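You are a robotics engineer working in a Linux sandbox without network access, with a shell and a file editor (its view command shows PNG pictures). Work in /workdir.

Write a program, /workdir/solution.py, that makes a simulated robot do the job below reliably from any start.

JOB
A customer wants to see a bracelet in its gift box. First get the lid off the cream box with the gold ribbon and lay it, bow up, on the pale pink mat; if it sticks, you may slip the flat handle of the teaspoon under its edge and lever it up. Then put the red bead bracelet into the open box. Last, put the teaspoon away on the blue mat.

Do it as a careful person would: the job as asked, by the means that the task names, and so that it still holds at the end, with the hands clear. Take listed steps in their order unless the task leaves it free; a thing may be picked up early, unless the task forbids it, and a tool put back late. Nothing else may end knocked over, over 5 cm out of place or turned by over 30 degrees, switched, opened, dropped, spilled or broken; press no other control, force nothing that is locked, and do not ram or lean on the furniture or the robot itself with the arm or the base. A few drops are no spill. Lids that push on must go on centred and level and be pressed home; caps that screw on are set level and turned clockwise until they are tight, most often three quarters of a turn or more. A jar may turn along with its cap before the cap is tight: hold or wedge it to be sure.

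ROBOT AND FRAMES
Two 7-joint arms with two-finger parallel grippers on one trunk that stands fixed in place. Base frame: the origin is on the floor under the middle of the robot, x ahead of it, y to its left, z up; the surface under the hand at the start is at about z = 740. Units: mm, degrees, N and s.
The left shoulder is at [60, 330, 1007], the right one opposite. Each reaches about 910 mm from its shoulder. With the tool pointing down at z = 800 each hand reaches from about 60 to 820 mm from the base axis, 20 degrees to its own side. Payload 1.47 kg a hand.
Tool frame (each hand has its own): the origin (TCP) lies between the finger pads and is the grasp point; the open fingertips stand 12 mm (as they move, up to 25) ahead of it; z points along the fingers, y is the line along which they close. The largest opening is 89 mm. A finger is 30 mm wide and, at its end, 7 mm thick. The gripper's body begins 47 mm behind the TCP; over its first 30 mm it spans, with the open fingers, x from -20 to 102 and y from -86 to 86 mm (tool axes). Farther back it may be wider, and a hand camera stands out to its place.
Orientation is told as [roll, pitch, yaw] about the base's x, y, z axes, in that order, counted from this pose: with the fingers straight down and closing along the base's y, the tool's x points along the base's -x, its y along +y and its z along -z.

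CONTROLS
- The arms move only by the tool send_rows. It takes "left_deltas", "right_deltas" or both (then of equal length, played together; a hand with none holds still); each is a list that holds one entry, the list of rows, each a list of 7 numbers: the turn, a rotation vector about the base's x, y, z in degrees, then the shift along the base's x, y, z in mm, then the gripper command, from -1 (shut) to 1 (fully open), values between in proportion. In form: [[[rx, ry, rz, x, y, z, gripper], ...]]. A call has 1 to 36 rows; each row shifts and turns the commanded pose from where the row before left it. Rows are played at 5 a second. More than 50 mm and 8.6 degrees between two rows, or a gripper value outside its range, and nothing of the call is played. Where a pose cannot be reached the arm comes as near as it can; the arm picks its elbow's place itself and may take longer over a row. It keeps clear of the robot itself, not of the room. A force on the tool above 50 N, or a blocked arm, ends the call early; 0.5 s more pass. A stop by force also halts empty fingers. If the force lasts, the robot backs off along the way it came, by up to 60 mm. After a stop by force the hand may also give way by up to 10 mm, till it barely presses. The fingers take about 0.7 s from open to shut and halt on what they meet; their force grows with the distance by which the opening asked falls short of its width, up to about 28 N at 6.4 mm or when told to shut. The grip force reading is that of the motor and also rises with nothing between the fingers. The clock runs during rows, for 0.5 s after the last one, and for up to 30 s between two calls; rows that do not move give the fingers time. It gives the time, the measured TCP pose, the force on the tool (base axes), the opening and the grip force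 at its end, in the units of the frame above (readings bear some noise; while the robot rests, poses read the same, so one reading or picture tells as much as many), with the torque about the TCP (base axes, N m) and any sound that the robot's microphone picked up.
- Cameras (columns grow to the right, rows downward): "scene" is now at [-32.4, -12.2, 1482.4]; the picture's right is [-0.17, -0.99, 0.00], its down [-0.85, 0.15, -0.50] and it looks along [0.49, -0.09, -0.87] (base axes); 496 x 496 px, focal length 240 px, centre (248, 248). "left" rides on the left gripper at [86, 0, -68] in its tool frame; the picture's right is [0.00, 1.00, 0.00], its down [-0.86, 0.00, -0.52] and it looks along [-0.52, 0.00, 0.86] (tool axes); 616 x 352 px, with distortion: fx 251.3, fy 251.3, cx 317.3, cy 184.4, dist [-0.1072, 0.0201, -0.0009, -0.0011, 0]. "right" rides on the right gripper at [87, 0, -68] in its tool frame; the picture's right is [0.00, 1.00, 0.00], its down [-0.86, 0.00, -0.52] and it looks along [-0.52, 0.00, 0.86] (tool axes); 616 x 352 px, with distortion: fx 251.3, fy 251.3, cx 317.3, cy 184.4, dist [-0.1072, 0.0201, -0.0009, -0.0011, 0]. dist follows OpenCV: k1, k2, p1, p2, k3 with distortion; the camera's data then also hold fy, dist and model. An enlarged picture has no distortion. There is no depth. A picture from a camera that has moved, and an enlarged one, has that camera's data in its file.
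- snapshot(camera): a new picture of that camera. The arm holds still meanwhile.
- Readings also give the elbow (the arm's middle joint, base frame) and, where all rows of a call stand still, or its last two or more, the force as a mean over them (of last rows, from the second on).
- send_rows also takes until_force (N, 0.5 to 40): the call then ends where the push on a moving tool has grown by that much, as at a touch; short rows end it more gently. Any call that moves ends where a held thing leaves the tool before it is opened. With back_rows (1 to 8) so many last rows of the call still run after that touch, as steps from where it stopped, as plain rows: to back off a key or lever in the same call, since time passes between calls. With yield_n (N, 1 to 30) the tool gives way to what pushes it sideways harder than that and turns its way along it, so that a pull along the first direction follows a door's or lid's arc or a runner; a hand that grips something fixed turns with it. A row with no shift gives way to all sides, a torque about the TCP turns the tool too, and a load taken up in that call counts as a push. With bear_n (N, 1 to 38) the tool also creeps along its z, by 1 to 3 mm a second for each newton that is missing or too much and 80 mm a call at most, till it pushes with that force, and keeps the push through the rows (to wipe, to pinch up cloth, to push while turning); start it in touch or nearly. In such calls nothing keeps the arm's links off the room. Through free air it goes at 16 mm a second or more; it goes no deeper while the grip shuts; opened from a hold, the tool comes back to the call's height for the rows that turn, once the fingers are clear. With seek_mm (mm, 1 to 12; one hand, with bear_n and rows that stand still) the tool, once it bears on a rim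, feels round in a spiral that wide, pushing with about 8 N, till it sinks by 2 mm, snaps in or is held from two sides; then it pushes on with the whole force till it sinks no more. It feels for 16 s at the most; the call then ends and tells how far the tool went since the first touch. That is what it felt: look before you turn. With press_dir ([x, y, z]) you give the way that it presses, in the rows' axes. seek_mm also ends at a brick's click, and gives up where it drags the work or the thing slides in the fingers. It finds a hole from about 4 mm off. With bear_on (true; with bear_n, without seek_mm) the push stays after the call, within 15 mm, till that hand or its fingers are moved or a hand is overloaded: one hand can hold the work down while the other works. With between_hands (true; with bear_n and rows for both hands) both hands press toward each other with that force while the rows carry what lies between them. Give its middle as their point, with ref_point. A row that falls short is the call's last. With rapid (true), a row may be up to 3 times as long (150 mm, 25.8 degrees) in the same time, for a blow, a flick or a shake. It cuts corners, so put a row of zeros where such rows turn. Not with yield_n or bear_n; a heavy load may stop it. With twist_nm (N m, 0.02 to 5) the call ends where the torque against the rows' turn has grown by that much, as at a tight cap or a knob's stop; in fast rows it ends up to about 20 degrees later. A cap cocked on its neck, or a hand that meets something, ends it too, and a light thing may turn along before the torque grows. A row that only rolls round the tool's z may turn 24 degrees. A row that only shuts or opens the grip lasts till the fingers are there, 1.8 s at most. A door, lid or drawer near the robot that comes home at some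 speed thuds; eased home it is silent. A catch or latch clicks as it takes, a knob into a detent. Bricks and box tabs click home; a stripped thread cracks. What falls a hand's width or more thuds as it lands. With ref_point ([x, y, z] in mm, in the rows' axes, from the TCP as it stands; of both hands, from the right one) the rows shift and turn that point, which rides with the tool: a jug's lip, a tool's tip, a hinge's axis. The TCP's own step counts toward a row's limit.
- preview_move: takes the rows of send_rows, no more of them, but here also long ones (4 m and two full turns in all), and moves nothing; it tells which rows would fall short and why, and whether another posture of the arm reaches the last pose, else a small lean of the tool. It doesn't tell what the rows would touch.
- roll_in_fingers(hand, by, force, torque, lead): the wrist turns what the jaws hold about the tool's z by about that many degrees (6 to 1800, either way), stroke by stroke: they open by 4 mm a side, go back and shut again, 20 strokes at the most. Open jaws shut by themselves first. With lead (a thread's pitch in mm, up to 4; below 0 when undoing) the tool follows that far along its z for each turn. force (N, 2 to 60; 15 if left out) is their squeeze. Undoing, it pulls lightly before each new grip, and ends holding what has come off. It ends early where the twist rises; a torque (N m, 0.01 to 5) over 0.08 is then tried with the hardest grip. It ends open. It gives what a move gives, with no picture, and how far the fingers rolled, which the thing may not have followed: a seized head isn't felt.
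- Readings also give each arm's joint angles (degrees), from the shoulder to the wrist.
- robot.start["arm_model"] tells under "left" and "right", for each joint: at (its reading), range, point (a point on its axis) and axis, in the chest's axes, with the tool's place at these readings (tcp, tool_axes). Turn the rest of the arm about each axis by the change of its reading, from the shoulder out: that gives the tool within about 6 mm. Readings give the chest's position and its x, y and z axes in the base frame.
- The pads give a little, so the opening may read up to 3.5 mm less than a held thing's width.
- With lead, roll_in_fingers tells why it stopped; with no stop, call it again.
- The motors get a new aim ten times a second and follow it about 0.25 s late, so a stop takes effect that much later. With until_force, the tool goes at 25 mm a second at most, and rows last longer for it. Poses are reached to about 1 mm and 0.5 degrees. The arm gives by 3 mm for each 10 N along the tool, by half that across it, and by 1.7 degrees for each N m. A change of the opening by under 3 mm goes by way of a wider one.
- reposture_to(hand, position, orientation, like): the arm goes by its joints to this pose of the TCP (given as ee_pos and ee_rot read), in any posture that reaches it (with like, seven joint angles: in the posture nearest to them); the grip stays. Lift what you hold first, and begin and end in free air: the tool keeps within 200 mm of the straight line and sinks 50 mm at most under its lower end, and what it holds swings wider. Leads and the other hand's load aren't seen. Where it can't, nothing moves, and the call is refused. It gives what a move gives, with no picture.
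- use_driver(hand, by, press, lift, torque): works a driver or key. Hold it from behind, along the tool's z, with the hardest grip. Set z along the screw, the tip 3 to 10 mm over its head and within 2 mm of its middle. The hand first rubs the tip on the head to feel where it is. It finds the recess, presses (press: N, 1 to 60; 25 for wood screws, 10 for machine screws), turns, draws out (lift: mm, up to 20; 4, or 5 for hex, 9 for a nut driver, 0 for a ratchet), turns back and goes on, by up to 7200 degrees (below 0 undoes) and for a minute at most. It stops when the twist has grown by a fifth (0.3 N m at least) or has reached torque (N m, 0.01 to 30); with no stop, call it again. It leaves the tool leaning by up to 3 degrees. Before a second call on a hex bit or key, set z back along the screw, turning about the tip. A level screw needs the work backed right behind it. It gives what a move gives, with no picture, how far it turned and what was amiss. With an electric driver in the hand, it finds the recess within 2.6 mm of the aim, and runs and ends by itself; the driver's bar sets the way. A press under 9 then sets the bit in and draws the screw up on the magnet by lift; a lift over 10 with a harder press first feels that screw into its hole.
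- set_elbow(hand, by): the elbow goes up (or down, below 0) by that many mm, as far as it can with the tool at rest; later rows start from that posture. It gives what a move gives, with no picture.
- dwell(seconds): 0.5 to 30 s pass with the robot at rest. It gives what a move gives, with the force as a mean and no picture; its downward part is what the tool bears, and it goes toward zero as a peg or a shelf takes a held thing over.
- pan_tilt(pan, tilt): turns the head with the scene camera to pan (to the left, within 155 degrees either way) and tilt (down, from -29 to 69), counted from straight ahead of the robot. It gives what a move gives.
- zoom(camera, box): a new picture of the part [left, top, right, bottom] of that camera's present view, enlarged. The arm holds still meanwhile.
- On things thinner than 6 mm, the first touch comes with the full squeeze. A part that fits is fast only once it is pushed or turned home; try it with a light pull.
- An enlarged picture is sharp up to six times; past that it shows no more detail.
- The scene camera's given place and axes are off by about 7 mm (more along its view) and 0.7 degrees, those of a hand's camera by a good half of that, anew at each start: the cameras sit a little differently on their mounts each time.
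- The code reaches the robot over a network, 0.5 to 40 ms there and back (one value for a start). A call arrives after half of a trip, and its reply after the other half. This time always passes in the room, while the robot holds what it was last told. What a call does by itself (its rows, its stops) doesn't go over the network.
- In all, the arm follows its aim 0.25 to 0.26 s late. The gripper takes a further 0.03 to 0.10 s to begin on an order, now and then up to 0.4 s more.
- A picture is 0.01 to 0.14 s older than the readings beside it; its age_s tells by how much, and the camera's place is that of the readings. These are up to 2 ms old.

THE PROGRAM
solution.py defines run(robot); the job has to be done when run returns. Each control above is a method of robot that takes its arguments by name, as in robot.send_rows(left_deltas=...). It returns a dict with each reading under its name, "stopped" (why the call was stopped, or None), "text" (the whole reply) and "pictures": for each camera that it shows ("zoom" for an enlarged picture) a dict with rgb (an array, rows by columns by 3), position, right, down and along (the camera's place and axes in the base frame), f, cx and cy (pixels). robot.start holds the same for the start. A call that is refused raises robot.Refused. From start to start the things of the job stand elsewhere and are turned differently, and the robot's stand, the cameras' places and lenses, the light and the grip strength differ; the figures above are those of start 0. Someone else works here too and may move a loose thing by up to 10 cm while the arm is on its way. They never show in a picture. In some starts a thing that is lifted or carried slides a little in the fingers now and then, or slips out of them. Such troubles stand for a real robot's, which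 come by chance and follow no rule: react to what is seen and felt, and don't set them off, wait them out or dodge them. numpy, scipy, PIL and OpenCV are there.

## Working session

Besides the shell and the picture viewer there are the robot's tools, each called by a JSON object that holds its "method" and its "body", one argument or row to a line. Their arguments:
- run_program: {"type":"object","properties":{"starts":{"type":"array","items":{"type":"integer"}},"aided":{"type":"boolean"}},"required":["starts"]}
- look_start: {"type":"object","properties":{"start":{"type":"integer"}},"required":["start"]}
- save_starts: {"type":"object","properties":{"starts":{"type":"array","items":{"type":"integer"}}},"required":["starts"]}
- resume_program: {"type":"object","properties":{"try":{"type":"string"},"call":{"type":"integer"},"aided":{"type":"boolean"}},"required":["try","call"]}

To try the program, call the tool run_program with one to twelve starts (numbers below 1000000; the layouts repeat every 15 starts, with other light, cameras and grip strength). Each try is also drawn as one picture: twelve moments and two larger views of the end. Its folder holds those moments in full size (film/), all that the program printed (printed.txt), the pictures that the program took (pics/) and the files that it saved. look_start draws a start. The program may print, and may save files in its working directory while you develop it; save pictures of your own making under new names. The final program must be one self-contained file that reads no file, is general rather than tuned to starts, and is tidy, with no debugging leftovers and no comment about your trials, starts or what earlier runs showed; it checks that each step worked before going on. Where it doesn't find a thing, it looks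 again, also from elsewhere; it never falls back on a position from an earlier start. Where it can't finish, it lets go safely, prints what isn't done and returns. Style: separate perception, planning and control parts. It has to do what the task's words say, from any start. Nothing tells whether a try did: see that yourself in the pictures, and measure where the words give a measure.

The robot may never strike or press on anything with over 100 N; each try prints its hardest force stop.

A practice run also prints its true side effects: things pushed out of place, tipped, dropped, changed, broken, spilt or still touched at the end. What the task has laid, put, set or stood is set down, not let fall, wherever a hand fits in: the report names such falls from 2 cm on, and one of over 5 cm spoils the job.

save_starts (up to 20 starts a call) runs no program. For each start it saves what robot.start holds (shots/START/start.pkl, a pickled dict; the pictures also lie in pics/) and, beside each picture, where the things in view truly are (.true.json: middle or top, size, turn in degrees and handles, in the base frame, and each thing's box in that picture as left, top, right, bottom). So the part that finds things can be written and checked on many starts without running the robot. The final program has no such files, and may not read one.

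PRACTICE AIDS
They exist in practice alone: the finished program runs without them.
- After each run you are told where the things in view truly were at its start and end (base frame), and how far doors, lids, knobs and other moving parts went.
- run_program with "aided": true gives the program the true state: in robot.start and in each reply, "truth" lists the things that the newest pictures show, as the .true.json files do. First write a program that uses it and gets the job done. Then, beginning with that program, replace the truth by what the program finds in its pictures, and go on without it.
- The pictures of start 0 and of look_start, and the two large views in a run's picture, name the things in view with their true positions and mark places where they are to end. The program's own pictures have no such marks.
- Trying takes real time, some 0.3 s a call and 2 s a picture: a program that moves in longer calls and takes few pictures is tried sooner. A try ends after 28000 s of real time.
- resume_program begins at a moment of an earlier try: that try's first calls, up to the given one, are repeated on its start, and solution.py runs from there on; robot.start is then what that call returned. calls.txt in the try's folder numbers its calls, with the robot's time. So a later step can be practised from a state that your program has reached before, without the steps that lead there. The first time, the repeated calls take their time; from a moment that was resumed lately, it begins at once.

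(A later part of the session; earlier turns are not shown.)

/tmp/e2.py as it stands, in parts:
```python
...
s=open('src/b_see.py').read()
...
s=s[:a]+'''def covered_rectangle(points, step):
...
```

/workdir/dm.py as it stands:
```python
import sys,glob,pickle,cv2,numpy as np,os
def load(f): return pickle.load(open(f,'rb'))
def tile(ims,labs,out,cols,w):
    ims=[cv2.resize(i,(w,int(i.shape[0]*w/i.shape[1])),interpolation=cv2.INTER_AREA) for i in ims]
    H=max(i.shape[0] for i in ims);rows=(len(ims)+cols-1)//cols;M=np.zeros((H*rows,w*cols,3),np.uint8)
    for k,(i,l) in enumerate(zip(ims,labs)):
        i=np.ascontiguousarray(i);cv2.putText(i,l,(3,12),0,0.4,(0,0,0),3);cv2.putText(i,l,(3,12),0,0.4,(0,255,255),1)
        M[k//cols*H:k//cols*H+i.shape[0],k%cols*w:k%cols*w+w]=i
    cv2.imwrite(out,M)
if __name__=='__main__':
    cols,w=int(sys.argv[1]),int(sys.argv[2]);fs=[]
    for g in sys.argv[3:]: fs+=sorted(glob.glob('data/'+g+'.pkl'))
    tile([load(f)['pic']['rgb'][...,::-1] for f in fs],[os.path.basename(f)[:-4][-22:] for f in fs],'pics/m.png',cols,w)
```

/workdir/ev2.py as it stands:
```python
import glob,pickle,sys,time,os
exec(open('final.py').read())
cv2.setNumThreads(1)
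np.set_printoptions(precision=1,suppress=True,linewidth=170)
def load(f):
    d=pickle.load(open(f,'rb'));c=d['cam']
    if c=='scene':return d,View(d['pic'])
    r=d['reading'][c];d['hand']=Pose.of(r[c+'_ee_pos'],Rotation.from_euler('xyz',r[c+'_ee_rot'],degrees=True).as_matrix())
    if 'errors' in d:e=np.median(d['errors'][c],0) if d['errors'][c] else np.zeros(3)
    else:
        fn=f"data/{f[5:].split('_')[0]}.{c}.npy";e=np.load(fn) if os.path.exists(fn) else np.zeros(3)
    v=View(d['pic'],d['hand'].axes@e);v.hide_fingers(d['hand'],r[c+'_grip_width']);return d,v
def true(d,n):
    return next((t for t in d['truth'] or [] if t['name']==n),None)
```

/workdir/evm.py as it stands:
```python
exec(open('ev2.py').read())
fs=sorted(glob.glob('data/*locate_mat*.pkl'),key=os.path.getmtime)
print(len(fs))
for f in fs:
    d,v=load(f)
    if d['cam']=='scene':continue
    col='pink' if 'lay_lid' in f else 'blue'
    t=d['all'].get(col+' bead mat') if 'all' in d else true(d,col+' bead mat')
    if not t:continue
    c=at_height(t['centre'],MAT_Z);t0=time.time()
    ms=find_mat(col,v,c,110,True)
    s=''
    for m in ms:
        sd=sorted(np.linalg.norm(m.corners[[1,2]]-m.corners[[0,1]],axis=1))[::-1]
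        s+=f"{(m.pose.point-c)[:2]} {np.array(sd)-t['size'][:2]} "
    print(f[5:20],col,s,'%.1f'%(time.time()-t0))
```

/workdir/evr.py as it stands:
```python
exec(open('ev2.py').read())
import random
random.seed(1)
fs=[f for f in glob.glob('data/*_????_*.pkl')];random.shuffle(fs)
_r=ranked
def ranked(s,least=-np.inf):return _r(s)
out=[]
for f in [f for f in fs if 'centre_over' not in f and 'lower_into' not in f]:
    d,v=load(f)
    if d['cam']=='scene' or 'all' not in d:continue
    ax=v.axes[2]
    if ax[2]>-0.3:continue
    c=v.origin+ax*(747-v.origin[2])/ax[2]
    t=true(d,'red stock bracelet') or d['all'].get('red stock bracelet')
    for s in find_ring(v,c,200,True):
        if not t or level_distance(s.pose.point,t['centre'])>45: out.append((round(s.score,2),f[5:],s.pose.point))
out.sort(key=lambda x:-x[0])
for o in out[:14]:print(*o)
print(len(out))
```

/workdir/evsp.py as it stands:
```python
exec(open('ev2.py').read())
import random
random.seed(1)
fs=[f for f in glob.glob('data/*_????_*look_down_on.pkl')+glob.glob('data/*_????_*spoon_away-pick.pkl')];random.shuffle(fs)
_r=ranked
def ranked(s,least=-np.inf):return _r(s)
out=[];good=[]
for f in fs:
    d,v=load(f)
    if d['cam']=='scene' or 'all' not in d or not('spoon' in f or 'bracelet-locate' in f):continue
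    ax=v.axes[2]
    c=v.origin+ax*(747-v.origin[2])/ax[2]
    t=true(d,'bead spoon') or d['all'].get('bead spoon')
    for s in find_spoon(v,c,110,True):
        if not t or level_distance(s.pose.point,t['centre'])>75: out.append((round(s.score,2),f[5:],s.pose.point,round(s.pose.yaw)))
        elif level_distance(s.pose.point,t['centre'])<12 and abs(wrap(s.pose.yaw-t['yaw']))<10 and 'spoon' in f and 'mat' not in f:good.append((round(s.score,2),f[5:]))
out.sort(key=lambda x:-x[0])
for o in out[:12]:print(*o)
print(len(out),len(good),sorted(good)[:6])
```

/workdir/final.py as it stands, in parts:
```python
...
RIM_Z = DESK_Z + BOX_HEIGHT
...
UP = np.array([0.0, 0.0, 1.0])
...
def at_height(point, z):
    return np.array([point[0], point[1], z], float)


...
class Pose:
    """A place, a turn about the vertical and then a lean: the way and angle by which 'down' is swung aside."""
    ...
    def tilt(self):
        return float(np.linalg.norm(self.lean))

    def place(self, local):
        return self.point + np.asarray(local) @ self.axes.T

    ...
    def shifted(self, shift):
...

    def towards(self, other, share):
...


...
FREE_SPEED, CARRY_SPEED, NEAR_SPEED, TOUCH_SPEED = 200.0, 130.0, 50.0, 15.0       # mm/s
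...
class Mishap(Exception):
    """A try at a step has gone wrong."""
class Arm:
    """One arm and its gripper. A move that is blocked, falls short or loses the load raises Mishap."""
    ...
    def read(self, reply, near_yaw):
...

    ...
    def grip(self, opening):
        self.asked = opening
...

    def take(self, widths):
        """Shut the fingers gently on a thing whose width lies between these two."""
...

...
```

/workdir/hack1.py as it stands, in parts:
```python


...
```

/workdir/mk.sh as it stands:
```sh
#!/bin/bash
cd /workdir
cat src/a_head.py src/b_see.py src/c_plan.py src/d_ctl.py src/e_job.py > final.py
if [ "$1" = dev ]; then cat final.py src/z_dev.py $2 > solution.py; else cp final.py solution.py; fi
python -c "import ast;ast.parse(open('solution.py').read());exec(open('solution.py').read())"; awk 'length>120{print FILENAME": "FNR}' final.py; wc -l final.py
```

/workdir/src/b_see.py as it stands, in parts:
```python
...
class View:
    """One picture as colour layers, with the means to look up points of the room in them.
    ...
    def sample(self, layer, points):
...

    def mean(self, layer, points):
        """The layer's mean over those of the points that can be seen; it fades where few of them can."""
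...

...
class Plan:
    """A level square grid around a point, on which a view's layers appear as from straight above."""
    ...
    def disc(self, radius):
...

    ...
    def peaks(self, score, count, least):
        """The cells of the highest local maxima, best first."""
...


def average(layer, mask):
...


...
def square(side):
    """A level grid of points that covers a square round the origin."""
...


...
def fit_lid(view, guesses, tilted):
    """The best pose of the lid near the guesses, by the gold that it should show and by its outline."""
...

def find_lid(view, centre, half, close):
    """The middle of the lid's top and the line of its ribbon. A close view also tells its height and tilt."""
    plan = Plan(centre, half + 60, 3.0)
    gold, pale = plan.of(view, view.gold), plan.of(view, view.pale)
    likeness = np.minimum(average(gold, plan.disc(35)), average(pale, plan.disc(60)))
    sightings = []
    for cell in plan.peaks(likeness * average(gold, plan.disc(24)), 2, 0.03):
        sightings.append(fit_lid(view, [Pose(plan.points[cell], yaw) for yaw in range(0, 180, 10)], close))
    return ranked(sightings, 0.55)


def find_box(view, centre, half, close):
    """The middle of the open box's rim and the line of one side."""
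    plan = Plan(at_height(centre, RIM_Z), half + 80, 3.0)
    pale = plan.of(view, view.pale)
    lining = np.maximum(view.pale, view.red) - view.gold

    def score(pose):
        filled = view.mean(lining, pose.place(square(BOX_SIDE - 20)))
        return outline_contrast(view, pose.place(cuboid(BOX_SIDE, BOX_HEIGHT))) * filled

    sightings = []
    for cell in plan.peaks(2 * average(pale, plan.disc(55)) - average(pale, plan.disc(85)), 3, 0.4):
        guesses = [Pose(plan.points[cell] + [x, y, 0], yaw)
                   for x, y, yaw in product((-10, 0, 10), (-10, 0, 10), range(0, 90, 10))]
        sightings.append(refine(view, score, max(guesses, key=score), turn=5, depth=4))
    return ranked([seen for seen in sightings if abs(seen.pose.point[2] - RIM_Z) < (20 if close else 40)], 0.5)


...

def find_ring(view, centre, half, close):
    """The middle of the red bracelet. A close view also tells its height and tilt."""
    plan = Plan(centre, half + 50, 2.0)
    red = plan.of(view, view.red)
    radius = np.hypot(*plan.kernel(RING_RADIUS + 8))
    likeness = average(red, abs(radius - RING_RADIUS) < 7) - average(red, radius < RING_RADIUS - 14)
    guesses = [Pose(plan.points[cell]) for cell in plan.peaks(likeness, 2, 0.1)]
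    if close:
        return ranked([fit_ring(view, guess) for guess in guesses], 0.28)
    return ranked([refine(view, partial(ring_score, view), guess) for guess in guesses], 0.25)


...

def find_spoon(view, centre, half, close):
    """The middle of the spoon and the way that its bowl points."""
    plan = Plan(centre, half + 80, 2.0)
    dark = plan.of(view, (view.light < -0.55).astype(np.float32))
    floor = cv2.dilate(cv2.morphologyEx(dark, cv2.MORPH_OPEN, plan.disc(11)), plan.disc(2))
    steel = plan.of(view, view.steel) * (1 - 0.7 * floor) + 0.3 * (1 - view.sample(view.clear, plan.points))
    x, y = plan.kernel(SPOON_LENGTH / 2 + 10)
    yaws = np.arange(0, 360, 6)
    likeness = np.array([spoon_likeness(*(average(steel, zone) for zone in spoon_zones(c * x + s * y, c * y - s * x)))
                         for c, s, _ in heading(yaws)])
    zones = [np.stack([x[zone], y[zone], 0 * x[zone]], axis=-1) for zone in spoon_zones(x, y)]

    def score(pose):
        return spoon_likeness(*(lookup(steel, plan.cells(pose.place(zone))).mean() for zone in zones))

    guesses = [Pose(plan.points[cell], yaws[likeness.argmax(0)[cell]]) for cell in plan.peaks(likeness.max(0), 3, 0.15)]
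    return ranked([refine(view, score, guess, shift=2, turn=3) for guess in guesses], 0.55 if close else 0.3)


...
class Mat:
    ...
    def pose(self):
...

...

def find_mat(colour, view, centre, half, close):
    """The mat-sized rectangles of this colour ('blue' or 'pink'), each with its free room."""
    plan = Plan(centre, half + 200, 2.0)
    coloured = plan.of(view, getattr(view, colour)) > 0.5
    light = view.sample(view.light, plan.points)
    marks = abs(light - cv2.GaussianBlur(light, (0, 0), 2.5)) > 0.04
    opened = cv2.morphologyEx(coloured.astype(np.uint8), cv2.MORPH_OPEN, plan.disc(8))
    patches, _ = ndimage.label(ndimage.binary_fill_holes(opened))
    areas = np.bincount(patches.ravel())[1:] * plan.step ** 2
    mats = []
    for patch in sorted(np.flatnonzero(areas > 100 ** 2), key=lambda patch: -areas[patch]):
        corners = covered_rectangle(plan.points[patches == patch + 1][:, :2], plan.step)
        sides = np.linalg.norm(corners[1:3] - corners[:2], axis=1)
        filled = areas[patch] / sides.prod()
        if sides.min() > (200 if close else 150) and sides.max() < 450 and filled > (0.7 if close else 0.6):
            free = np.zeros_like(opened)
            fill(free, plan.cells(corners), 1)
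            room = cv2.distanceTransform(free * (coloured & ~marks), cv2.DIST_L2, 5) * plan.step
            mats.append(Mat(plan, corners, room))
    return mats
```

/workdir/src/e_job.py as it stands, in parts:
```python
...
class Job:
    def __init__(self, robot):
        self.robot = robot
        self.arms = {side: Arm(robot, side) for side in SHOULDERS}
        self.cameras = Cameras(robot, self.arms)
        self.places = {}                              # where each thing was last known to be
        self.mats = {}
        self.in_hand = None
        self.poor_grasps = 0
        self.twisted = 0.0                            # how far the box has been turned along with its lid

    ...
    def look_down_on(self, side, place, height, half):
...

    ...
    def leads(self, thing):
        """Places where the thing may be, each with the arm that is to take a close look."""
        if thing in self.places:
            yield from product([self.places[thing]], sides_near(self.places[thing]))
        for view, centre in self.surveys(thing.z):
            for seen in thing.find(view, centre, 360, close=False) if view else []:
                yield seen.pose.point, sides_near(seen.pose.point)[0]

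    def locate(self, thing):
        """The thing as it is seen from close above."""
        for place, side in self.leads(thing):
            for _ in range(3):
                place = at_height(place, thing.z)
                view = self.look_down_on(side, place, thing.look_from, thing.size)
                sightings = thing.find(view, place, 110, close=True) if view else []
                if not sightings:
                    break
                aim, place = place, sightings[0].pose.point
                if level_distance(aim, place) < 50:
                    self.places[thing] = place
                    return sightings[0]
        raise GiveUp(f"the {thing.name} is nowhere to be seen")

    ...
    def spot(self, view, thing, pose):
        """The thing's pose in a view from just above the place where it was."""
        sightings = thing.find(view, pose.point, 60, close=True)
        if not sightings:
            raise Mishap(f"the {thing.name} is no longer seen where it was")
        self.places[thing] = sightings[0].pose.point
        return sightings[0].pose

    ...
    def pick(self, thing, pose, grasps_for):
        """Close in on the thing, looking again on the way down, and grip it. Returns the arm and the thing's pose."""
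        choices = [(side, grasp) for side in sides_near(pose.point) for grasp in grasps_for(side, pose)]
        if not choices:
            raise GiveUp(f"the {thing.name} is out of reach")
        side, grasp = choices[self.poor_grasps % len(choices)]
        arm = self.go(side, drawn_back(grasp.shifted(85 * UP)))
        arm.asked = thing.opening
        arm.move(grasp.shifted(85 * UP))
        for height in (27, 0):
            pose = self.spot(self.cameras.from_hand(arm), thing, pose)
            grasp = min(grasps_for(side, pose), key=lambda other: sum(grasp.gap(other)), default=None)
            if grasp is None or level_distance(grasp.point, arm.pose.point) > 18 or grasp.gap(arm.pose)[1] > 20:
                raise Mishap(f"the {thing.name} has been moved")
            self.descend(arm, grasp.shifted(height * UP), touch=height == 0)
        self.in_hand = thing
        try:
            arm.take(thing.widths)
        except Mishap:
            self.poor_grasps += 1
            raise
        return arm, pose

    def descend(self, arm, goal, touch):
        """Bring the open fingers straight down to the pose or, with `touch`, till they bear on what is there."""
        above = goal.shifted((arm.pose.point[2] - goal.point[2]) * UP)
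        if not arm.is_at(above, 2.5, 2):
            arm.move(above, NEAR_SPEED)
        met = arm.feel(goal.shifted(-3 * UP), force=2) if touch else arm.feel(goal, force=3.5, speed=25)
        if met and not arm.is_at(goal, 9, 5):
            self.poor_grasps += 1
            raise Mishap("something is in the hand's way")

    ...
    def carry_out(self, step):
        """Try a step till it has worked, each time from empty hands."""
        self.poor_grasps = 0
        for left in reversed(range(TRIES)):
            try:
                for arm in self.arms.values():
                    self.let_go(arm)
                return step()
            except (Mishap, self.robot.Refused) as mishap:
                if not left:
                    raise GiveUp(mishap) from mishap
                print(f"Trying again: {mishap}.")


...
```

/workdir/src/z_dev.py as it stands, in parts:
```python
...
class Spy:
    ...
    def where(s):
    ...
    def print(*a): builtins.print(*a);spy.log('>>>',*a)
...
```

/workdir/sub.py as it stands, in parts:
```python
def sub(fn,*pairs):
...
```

View /workdir/pics/m.png

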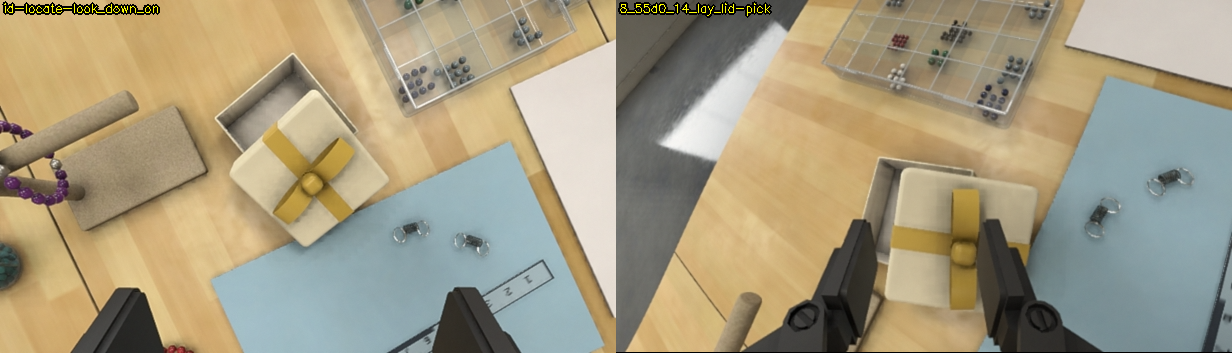

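```bash
cd /workdir && cat > /tmp/e6.py <<'EOF'
from sub import sub
sub('src/b_see.py',
('''def find_lid(view, centre, half, close):
    """The middle of the lid's top and the line of its ribbon. A close view also tells its height and tilt."""
    plan = Plan(centre, half + 60, 3.0)''','''def find_lid(view, near, half, close):
    """The middle of the lid's top and the line of its ribbon. A close view also tells its height and tilt."""
    plan = Plan(near.point, half + 60, 3.0)'''),
('''    sightings = []
    for cell in plan.peaks(likeness * average(gold, plan.disc(24)), 2, 0.03):
''','''    sightings = [fit_lid(view, [near], close)] if near.tilt else []
    for cell in plan.peaks(likeness * average(gold, plan.disc(24)), 2, 0.03):
'''),
('def find_box(view, centre, half, close):','def find_box(view, near, half, close):'),
('Plan(at_height(centre, RIM_Z), half + 80, 3.0)','Plan(at_height(near.point, RIM_Z), half + 80, 3.0)'),
('def find_ring(view, centre, half, close):','def find_ring(view, near, half, close):'),
('Plan(centre, half + 50, 2.0)','Plan(near.point, half + 50, 2.0)'),
('''    guesses = [Pose(plan.points[cell]) for cell in plan.peaks(likeness, 2, 0.1)]
''','''    guesses = [Pose(plan.points[cell]) for cell in plan.peaks(likeness, 2, 0.1)] + ([near] if near.tilt > 10 else [])
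'''),
('def find_spoon(view, centre, half, close):','def find_spoon(view, near, half, close):'),
('Plan(centre, half + 80, 2.0)','Plan(near.point, half + 80, 2.0)'),
('def find_mat(colour, view, centre, half, close):','def find_mat(colour, view, near, half, close):'),
('Plan(centre, half + 200, 2.0)','Plan(near.point, half + 200, 2.0)'))
sub('src/e_job.py',
('thing.find(view, centre, 360, close=False)','thing.find(view, Pose(centre), 360, close=False)'),
('thing.find(view, place, 110, close=True)','thing.find(view, Pose(place), 110, close=True)'),
('thing.find(view, pose.point, 60, close=True)','thing.find(view, pose, 60, close=True)'),
('''        self.poor_grasps = 0
        self.twisted''','''        self.failed_picks = 0                         # in a row
        self.twisted'''),
('''        """Close in on the thing, looking again on the way down, and grip it. Returns the arm and the thing's pose."""
''','''        """Close in on the thing, looking again on the way down, and grip it. Returns the arm and the thing's pose.

        The best grasp gets two tries; after that each try takes the next one.
        """
'''),
('''        side, grasp = choices[self.poor_grasps % len(choices)]
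''','''        side, grasp = choices[max(self.failed_picks - 1, 0) % len(choices)]
        self.failed_picks += 1
'''),
('''        try:
            arm.take(thing.widths)
        except Mishap:
            self.poor_grasps += 1
            raise
        return arm, pose

    def descend(self, arm, goal, touch):''','''        arm.take(thing.widths)
        self.failed_picks = 0
        return arm, pose

    @staticmethod
    def descend(arm, goal, touch):'''),
('''            self.poor_grasps += 1
            raise Mishap("something''','''            raise Mishap("something'''),
('''        self.poor_grasps = 0
        for left''','''        for left'''))
EOF
PYTHONPATH=. python /tmp/e6.py; ./mk.sh dev hack1.py; sed -i 's/find_mat(col,v,c,/find_mat(col,v,Pose(c),/' evm.py; sed -i 's/find_ring(v,c,/find_ring(v,Pose(c),/' evr.py;  sed -i 's/find_spoon(v,c,/find_spoon(v,Pose(c),/' evsp.py
cat > evl.py <<'EOF'
exec(open('ev2.py').read())
fs=sorted(glob.glob('data/*_????_*lay_lid-locate-look_down_on.pkl')+glob.glob('data/*_????_*lay_lid-pick.pkl'))
prev=None
for f in fs:
    d,v=load(f)
    t=true(d,'box lid')
    if not t or t['tilt']<6:continue
    c=np.array(t['centre'],float)
    near=Pose(at_height(c,780)) if 'look' in f or prev is None else prev
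    t0=time.time();s=find_lid(v,near,110 if 'look' in f else 60,True)
    print(f[5:40],t['yaw'],t['tilt'],*[f"| {x.pose.point-c} y{x.pose.yaw:.0f} {x.pose.lean} s{x.score:.2f}" for x in s[:2]],'%.1f'%(time.time()-t0))
    prev=s[0].pose if s else None
EOF
python evl.py
```

```text
1182 final.py
52d8d68_55d0_13_lay_lid-locate-look 103.0 26 | [-1.2 -0.  -3.3] y17 [23.4 -5.7] s0.82 0.2
52d8d68_55d0_14_lay_lid-pick.pkl 103.0 26 | [-2.  -1.2  2.1] y17 [23.4 -5.7] s0.83 | [ -3.6  -0.5 -12.4] y20 [0. 0.] s0.72 0.2
52d8d68_55d0_18_lay_lid-locate-look 103.0 26 | [-0.6  0.9 -2.7] y16 [25.  -9.5] s0.83 0.2
52d8d68_55d0_19_lay_lid-pick.pkl 103.0 26 | [-2.1 -0.9  1.8] y16 [25.  -9.5] s0.84 | [ -3.2   0.3 -18.8] y19 [0. 0.] s0.71 0.2
52d8d68_55d0_23_lay_lid-locate-look 103.0 26 | [-0.4 -0.  -2.5] y16 [25.4 -9.9] s0.83 0.2
52d8d68_55d0_24_lay_lid-pick.pkl 103.0 26 | [-1.6  0.2  1.4] y17 [25.5 -8.2] s0.85 | [-1.1  0.6  2.1] y16 [25.4 -9.9] s0.84 0.3
52d8d68_55d0_26_lay_lid-locate-look 103.0 26 | [-1.1  0.  -0.4] y16 [25.  -8.8] s0.82 0.1
52d8d68_55d0_27_lay_lid-pick.pkl 103.0 26 | [-1.8 -1.2  1.7] y16 [25.  -8.8] s0.84 | [ -3.5  -1.4 -12.8] y20 [0. 0.] s0.72 0.3
52d8d68_55d0_29_lay_lid-locate-look 103.0 26 | [-1.6 -0.2 -1.4] y16 [24.5 -8.9] s0.82 0.1
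52d8d68_55d0_30_lay_lid-pick.pkl 103.0 26 | [-1.9 -1.2  1.9] y16 [24.5 -8.9] s0.83 | [ -4.3  -2.  -11.1] y20 [0. 0.] s0.71 0.2
52d8d68_55d0_32_lay_lid-locate-look 103.0 26 | [-0.8  0.6 -1.6] y16 [25.6 -9.4] s0.84 0.2
52d8d68_55d0_33_lay_lid-pick.pkl 103.0 26 | [-1.3 -0.1  0.9] y15 [25.6 -9.4] s0.83 | [-1.   1.  -5.8] y18 [10.7 16.5] s0.75 0.3
52d8d68_55d0_35_lay_lid-locate-look 103.0 26 | [-0.1 -0.1 -2.9] y16 [25.2 -9.4] s0.83 0.2
52d8d68_55d0_36_lay_lid-pick.pkl 103.0 26 | [-1.3 -0.5  2.1] y16 [25.2 -9.4] s0.84 | [-0.2 -8.1  8.8] y110 [17.5  3.5] s0.74 0.3
5eeebd9_3748_13_lay_lid-locate-look 99.0 22 | [-0.2 -0.9  0.1] y9 [19.6  1.6] s0.88 0.1
5eeebd9_3748_14_lay_lid-locate-look 99.0 22 | [ 0.2 -1.6 -1.7] y10 [19.   3.2] s0.86 0.1
5eeebd9_3748_15_lay_lid-pick.pkl 99.0 22 | [ 0.6 -0.1  1.9] y9 [22.3  1.2] s0.91 | [ 0.6 -0.7  1.7] y10 [19.   3.2] s0.91 0.2
5eeebd9_3748_16_lay_lid-pick.pkl 99.0 22 | [0.3 0.1 2.6] y10 [20.8  2.4] s0.91 | [0.4 0.3 2.5] y10 [22.3  1.2] s0.90 0.3
69f61e8_1cd1_13_lay_lid-locate-look 94.0 22 | [-1.6  0.5 -0.5] y4 [21.1 -0.6] s0.86 0.1
69f61e8_1cd1_14_lay_lid-pick.pkl 94.0 22 | [ 0.6 -0.4  0.7] y3 [21.1 -0.6] s0.88 | [ 0.1 -0.5 -0.2] y3 [22.7 -0.1] s0.88 0.2
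69f61e8_1cd1_15_lay_lid-pick.pkl 94.0 22 | [ 0.3 -0.9  0.9] y4 [22.   1.8] s0.88 | [-0.3 -0.6  1.7] y3 [21.1 -0.6] s0.87 0.3
```

```bash
cd /workdir && cat > evb.py <<'EOF'
exec(open('ev2.py').read())
fs=sorted(glob.glob('data/*_????_*_lay_lid.pkl'));seen=set();o=[]
for f in fs:
    i=f[5:17]
    if i in seen:continue
    seen.add(i);d,v=load(f)
    if 'all' not in d:continue
    b=d['all']['gift box'];lid=Pose(at_height(b['centre'],785),b['yaw'])
    pts=lid.place(square(60)-20*UP)
    o.append((round(v.mean(1-v.pale,pts),2),round(float(v.sample(v.clear,pts).mean()),2),f[5:20]))
print(sorted(o)[::-1][:8],len(o))
EOF
python evb.py; python dm.py 2 616 '51e16ca_f3e8_*_lay_lid' '52c51b3_1da4_*_lay_lid'
```

```text
[(0.05, 1.0, '69f61e8_1cd1_16'), (0.01, 1.0, '59f5837_4950_16'), (0.01, 1.0, '59f4e5f_3207_10'), (0.01, 1.0, '521fc8d_6f16_10'), (0.01, 1.0, '5080f2e_7cc2_10'), (0.01, 1.0, '4f7903e_20e8_10'), (0.01, 1.0, '4c2172d_a79a_10'), (0.01, 1.0, '4c2172d_221b_10')] 25
```

View /workdir/pics/m.png

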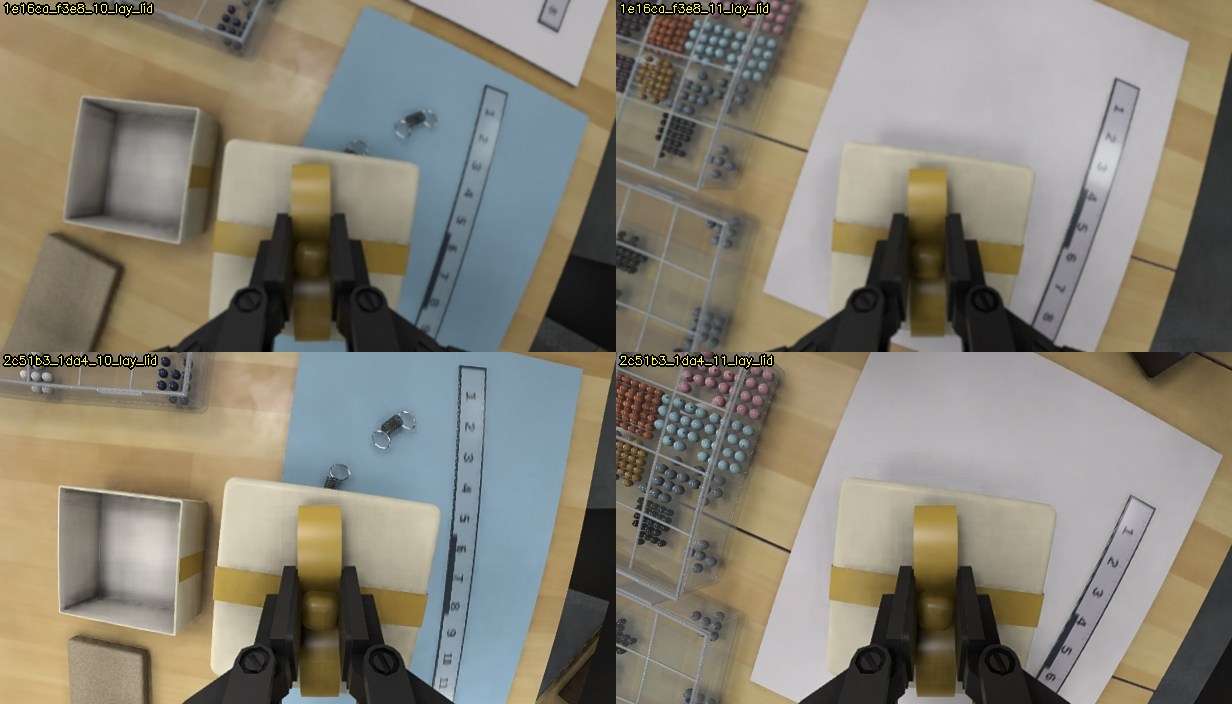

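```bash
cd /workdir && cat > hack1.py <<'EOF'


def hack(spy):
    import json
    c=spy.truth['gift box']['centre']
    sc=json.load(open('/workdir/scen.json'))['%d,%d'%(round(c[0],-1),round(c[1],-1))]
    print('scenario',sc)
    move=Arm.move;count={}
    def move2(self,goal,speed=FREE_SPEED):
        w=spy.where()
        if self.loaded:
            count[w]=count.get(w,0)+1
            for tag,n,share in sc:
                if w==tag and n==count[w]:
                    move(self,self.pose.towards(goal,share),speed)
                    self.loaded=False;self.grip(self.opening+12)
                    move(self,self.pose.shifted(30*UP));self.loaded=True;self.grip(0.0)
        move(self,goal,speed)
    Arm.move=move2
    mean=View.mean
    def mean2(self,layer,points):
        if inspect.stack(0)[1].function=='lay_lid' and ['stuck',0,0] in sc:
            sc.remove(['stuck',0,0]);return 1.0
        return mean(self,layer,points)
    if ['stuck',0,0] in sc:View.mean=mean2
EOF
cat > scen.json <<'EOF'
{"790,0":[["lay_lid.lift",2,0.35],["box_bracelet.centre_over_box",1,0.35]],
 "790,50":[["lay_lid.lift",2,0.15],["box_bracelet.centre_over_box",1,0.45]],
 "690,50":[["lay_lid.lift",2,0.55],["box_bracelet.centre_over_box",1,0.25]],
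 "590,50":[["lay_lid.lift",2,0.25],["box_bracelet.centre_over_box",1,0.45]],
 "790,100":[["stuck",0,0],["box_bracelet",1,0.85]],
 "740,50":[["lay_lid.lift",2,0.06],["box_bracelet",1,0.3]]}
EOF
./mk.sh dev hack1.py
```

```text
1182 final.py
```

{"method": "run_program", "body": {
  "starts": [180,181,182,183,184,186],
  "aided": true
}}

```text
start 180: the program ran to its end; ended at 220 s after 156 calls; force stops 0; side effects: none; picture: runs/022_start180/film.png
truly, at the start (base frame, mm): box lid middle [690.0, 50.0, 782.0], turned 90.0 degrees; pink bead mat middle [488.0, -348.0, 742.0], turned 89.0 degrees; red stock bracelet middle [612.0, 294.0, 744.0], turned 85.0 degrees; gift box middle [690.0, 50.0, 761.0], turned 90.0 degrees; bead spoon middle [363.0, 256.0, 747.0], turned 24.0 degrees; blue bead mat middle [458.0, 18.0, 742.0], turned 89.0 degrees; spring bead stopper middle [496.0, -77.0, 749.0], turned 45.0 degrees; short ruler middle [400.0, -335.0, 745.0], turned 88.0 degrees; spring bead stopper middle [537.0, -24.0, 749.0], turned 80.0 degrees; long ruler middle [420.0, 18.0, 745.0], turned 95.0 degrees; purple bracelet middle [730.0, 245.0, 852.0], turned 90.0 degrees; far bead box lid middle [779.0, -160.0, 778.0], turned to -0.0 degrees (shut 0.0, open 115.0); measuring jug middle [560.0, 490.0, 812.0], turned 30.0 degrees; far bead box middle [779.0, -159.0, 758.0], turned 90.0 degrees; bracelet arm middle [730.0, 220.0, 810.0], turned 90.0 degrees; teal jar cap middle [700.0, 400.0, 809.0], turned 90.0 degrees
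truly, at the end (base frame, mm): box lid middle [514.0, -329.0, 770.0], turned 105.0 degrees; pink bead mat middle [488.0, -348.0, 742.0], turned 89.0 degrees; red stock bracelet middle [693.0, 50.0, 748.0], turned 91.0 degrees; gift box middle [690.0, 50.0, 761.0], turned 90.0 degrees; bead spoon middle [508.0, 58.0, 751.0], turned 70.0 degrees; blue bead mat middle [458.0, 18.0, 742.0], turned 89.0 degrees; short ruler middle [400.0, -335.0, 745.0], turned 88.0 degrees
truly, parts that move: far bead box lid turns from 0 (shut) to 115 (open) degrees: -0 at the start, -0 to -0 on the way, -0 at the end; near bead box lid turns from 0 (shut) to 115 (open) degrees: -0 at the start, -0 to -0 on the way, -0 at the end; cleaner lid turns from 0 (shut) to 100 (open) degrees: -0 at the start, -0 to -0 on the way, -0 at the end
scenario [['lay_lid.lift', 2, 0.55], ['box_bracelet.centre_over_box', 1, 0.25]]
Trying again: it slipped out of the fingers.
Trying again: it slipped out of the fingers.
The lid is on the pink mat, the bracelet in the box and the spoon on the blue mat.
id 5259769_9802

start 181: the program ran to its end; ended at 371 s after 252 calls; force stops 0; side effects: none; picture: runs/022_start181/film.png
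truly, at the start (base frame, mm): box lid middle [590.0, 50.0, 782.0], turned 90.0 degrees; pink bead mat middle [388.0, -348.0, 742.0], turned 88.0 degrees; red stock bracelet middle [453.0, 275.0, 744.0], turned -56.0 degrees; gift box middle [590.0, 50.0, 761.0], turned 90.0 degrees; bead spoon middle [270.0, 277.0, 747.0], turned 7.0 degrees; blue bead mat middle [358.0, 18.0, 742.0], turned 89.0 degrees; purple bracelet middle [630.0, 245.0, 852.0], turned 90.0 degrees; spring bead stopper middle [396.0, -77.0, 749.0], turned 45.0 degrees; spring bead stopper middle [437.0, -24.0, 749.0], turned 80.0 degrees; long ruler middle [320.0, 18.0, 745.0], turned 95.0 degrees; far bead box lid middle [679.0, -160.0, 778.0], turned to -0.0 degrees (shut 0.0, open 115.0); bracelet arm middle [630.0, 220.0, 810.0], turned 90.0 degrees; teal jar cap middle [600.0, 400.0, 809.0], turned 90.0 degrees; far bead box middle [679.0, -159.0, 758.0], turned 90.0 degrees; measuring jug middle [460.0, 490.0, 812.0], turned 30.0 degrees; teal bead jar middle [600.0, 400.0, 776.0], turned 90.0 degrees
truly, at the end (base frame, mm): box lid middle [423.0, -351.0, 770.0], turned 109.0 degrees; pink bead mat middle [388.0, -348.0, 742.0], turned 89.0 degrees; red stock bracelet middle [618.0, 55.0, 748.0], turned 128.0 degrees; gift box middle [617.0, 52.0, 761.0], turned 98.0 degrees; bead spoon middle [391.0, 53.0, 751.0], turned 82.0 degrees; blue bead mat middle [357.0, 18.0, 742.0], turned 89.0 degrees; wire script pendant middle [366.0, -581.0, 1108.0], turned 90.0 degrees; measuring jug middle [460.0, 490.0, 812.0], turned 30.0 degrees; short ruler middle [300.0, -336.0, 745.0], turned 88.0 degrees
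truly, parts that move: far bead box lid turns from 0 (shut) to 115 (open) degrees: -0 at the start, -0 to -0 on the way, -0 at the end; near bead box lid turns from 0 (shut) to 115 (open) degrees: -0 at the start, -0 to -0 on the way, -0 at the end; red link turns from 0 (shut) to 75 (open) degrees: -0 at the start, -0 to -0 on the way, -0 at the end
scenario [['lay_lid.lift', 2, 0.25], ['box_bracelet.centre_over_box', 1, 0.45]]
Trying again: it slipped out of the fingers.
Trying again: it slipped out of the fingers.
Trying again: the bracelet has been moved.
Trying again: it slipped out of the fingers.
Trying again: the fingers missed it.
Trying again: it slipped out of the fingers.
Trying again: it slipped out of the fingers.
Trying again: the fingers missed it.
The lid is on the pink mat, the bracelet in the box and the spoon on the blue mat.
id 5fbb5d3_7be2

start 182: the program ran to its end; ended at 237 s after 174 calls; force stops 0; side effects: none; picture: runs/022_start182/film.png
truly, at the start (base frame, mm): box lid middle [790.0, 0.0, 782.0], turned 90.0 degrees; pink bead mat middle [588.0, -398.0, 742.0], turned 89.0 degrees; red stock bracelet middle [605.0, 228.0, 744.0], turned -107.0 degrees; gift box middle [790.0, 0.0, 761.0], turned 90.0 degrees; bead spoon middle [466.0, 212.0, 747.0], turned 23.0 degrees; blue bead mat middle [558.0, -32.0, 742.0], turned 89.0 degrees; long ruler middle [520.0, -31.0, 745.0], turned 95.0 degrees; spring bead stopper middle [596.0, -127.0, 749.0], turned 45.0 degrees; spring bead stopper middle [637.0, -74.0, 749.0], turned 80.0 degrees; short ruler middle [500.0, -385.0, 745.0], turned 88.0 degrees
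truly, at the end (base frame, mm): box lid middle [545.0, -325.0, 771.0], turned 118.0 degrees; pink bead mat middle [588.0, -398.0, 742.0], turned 89.0 degrees; red stock bracelet middle [735.0, -32.0, 771.0], turned 21.0 degrees; gift box middle [791.0, 1.0, 761.0], turned 105.0 degrees; bead spoon middle [466.0, 212.0, 747.0], turned 23.0 degrees; blue bead mat middle [558.0, -32.0, 742.0], turned 89.0 degrees
truly, parts that move: far bead box lid turns from 0 (shut) to 115 (open) degrees: -0 at the start, -0 to -0 on the way, -0 at the end; cleaner lid turns from 0 (shut) to 100 (open) degrees: -0 at the start, -0 to -0 on the way, -0 at the end
scenario [['lay_lid.lift', 2, 0.35], ['box_bracelet.centre_over_box', 1, 0.35]]
Trying again: it slipped out of the fingers.
Trying again: it slipped out of the fingers.
Trying again: the fingers missed it.
Trying again: the fingers missed it.
Trying again: the bracelet has been moved.
Not done: put the bracelet into the box; put the spoon on the blue mat (the bracelet is nowhere to be seen).
id 56c92de_0068

start 183: the program ran to its end; ended at 162 s after 128 calls; force stops 0; side effects: red stock bracelet was let fall 3 cm into its place; picture: runs/022_start183/film.png
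truly, at the start (base frame, mm): box lid middle [790.0, 50.0, 782.0], turned 90.0 degrees; pink bead mat middle [588.0, -348.0, 742.0], turned 88.0 degrees; red stock bracelet middle [716.0, 266.0, 744.0], turned -22.0 degrees; gift box middle [790.0, 50.0, 761.0], turned 90.0 degrees; bead spoon middle [476.0, 260.0, 747.0], turned 29.0 degrees; blue bead mat middle [558.0, 18.0, 742.0], turned 89.0 degrees; spring bead stopper middle [596.0, -77.0, 749.0], turned 45.0 degrees; long ruler middle [520.0, 18.0, 745.0], turned 95.0 degrees; spring bead stopper middle [637.0, -24.0, 749.0], turned 80.0 degrees; short ruler middle [500.0, -336.0, 745.0], turned 88.0 degrees; measuring jug middle [660.0, 490.0, 812.0], turned 30.0 degrees; purple bracelet middle [830.0, 245.0, 852.0], turned 90.0 degrees; teal jar cap middle [800.0, 400.0, 809.0], turned 90.0 degrees; bracelet arm middle [830.0, 220.0, 810.0], turned 90.0 degrees; teal bead jar middle [800.0, 400.0, 776.0], turned 90.0 degrees
truly, at the end (base frame, mm): box lid middle [613.0, -284.0, 770.0], turned 101.0 degrees; pink bead mat middle [588.0, -348.0, 742.0], turned 89.0 degrees; red stock bracelet middle [733.0, 26.0, 771.0], turned 92.0 degrees; gift box middle [790.0, 50.0, 761.0], turned 104.0 degrees; bead spoon middle [476.0, 260.0, 747.0], turned 29.0 degrees; blue bead mat middle [558.0, 18.0, 742.0], turned 89.0 degrees
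truly, parts that move: far bead box lid turns from 0 (shut) to 115 (open) degrees: -0 at the start, -0 to -0 on the way, -0 at the end
scenario [['lay_lid.lift', 2, 0.15], ['box_bracelet.centre_over_box', 1, 0.45]]
Trying again: it slipped out of the fingers.
Trying again: it slipped out of the fingers.
Not done: put the bracelet into the box; put the spoon on the blue mat (the bracelet is nowhere to be seen).
id 46eb3d1_7afe

start 184: the program ran to its end; ended at 225 s after 160 calls; force stops 0; side effects: none; picture: runs/022_start184/film.png
truly, at the start (base frame, mm): box lid middle [740.0, 50.0, 782.0], turned 90.0 degrees; pink bead mat middle [538.0, -348.0, 742.0], turned 88.0 degrees; red stock bracelet middle [659.0, 259.0, 744.0], turned -85.0 degrees; gift box middle [740.0, 50.0, 761.0], turned 90.0 degrees; bead spoon middle [430.0, 291.0, 747.0], turned 10.0 degrees; blue bead mat middle [508.0, 18.0, 742.0], turned 89.0 degrees; spring bead stopper middle [546.0, -77.0, 749.0], turned 45.0 degrees; long ruler middle [470.0, 18.0, 745.0], turned 95.0 degrees; spring bead stopper middle [587.0, -24.0, 749.0], turned 80.0 degrees; short ruler middle [450.0, -336.0, 745.0], turned 88.0 degrees; measuring jug middle [610.0, 490.0, 812.0], turned 30.0 degrees; far bead box lid middle [829.0, -160.0, 778.0], turned to -0.0 degrees (shut 0.0, open 115.0)
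truly, at the end (base frame, mm): box lid middle [574.0, -298.0, 770.0], turned 108.0 degrees; pink bead mat middle [538.0, -348.0, 742.0], turned 89.0 degrees; red stock bracelet middle [740.0, 51.0, 748.0], turned 5.0 degrees; gift box middle [740.0, 49.0, 761.0], turned 90.0 degrees; bead spoon middle [540.0, 52.0, 751.0], turned 85.0 degrees; blue bead mat middle [508.0, 18.0, 742.0], turned 89.0 degrees
truly, parts that move: far bead box lid turns from 0 (shut) to 115 (open) degrees: -0 at the start, -0 to -0 on the way, -0 at the end; cleaner lid turns from 0 (shut) to 100 (open) degrees: -0 at the start, -0 to -0 on the way, -0 at the end
scenario [['lay_lid.lift', 2, 0.06], ['box_bracelet', 1, 0.3]]
Trying again: it slipped out of the fingers.
Trying again: it slipped out of the fingers.
Trying again: the spoon is no longer seen where it was.
The lid is on the pink mat, the bracelet in the box and the spoon on the blue mat.
id 461ad94_95c9

start 186: the program ran to its end; ended at 227 s after 144 calls; force stops 0; side effects: none; picture: runs/022_start186/film.png
truly, at the start (base frame, mm): box lid middle [790.0, 100.0, 782.0], turned 90.0 degrees; pink bead mat middle [588.0, -298.0, 742.0], turned 89.0 degrees; red stock bracelet middle [680.0, 310.0, 744.0], turned 90.0 degrees; gift box middle [790.0, 100.0, 761.0], turned 90.0 degrees; bead spoon middle [505.0, 307.0, 747.0], turned -160.0 degrees; blue bead mat middle [558.0, 68.0, 742.0], turned 89.0 degrees; short ruler middle [500.0, -285.0, 745.0], turned 88.0 degrees; spring bead stopper middle [596.0, -27.0, 749.0], turned 45.0 degrees; long ruler middle [520.0, 69.0, 745.0], turned 95.0 degrees; spring bead stopper middle [637.0, 26.0, 749.0], turned 80.0 degrees
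truly, at the end (base frame, mm): box lid middle [624.0, -271.0, 770.0], turned 102.0 degrees; pink bead mat middle [588.0, -298.0, 742.0], turned 89.0 degrees; red stock bracelet middle [789.0, 102.0, 748.0], turned 170.0 degrees; gift box middle [788.0, 102.0, 761.0], turned 105.0 degrees; bead spoon middle [593.0, 98.0, 751.0], turned -100.0 degrees; blue bead mat middle [558.0, 68.0, 742.0], turned 89.0 degrees
truly, parts that move: far bead box lid turns from 0 (shut) to 115 (open) degrees: -0 at the start, -0 to -0 on the way, -0 at the end; cleaner lid turns from 0 (shut) to 100 (open) degrees: -0 at the start, -0 to -0 on the way, -0 at the end
scenario [['stuck', 0, 0], ['box_bracelet', 1, 0.85]]
Trying again: the box came up with its lid.
Trying again: it slipped out of the fingers.
The lid is on the pink mat, the bracelet in the box and the spoon on the blue mat.
id 5638168_14dd
```

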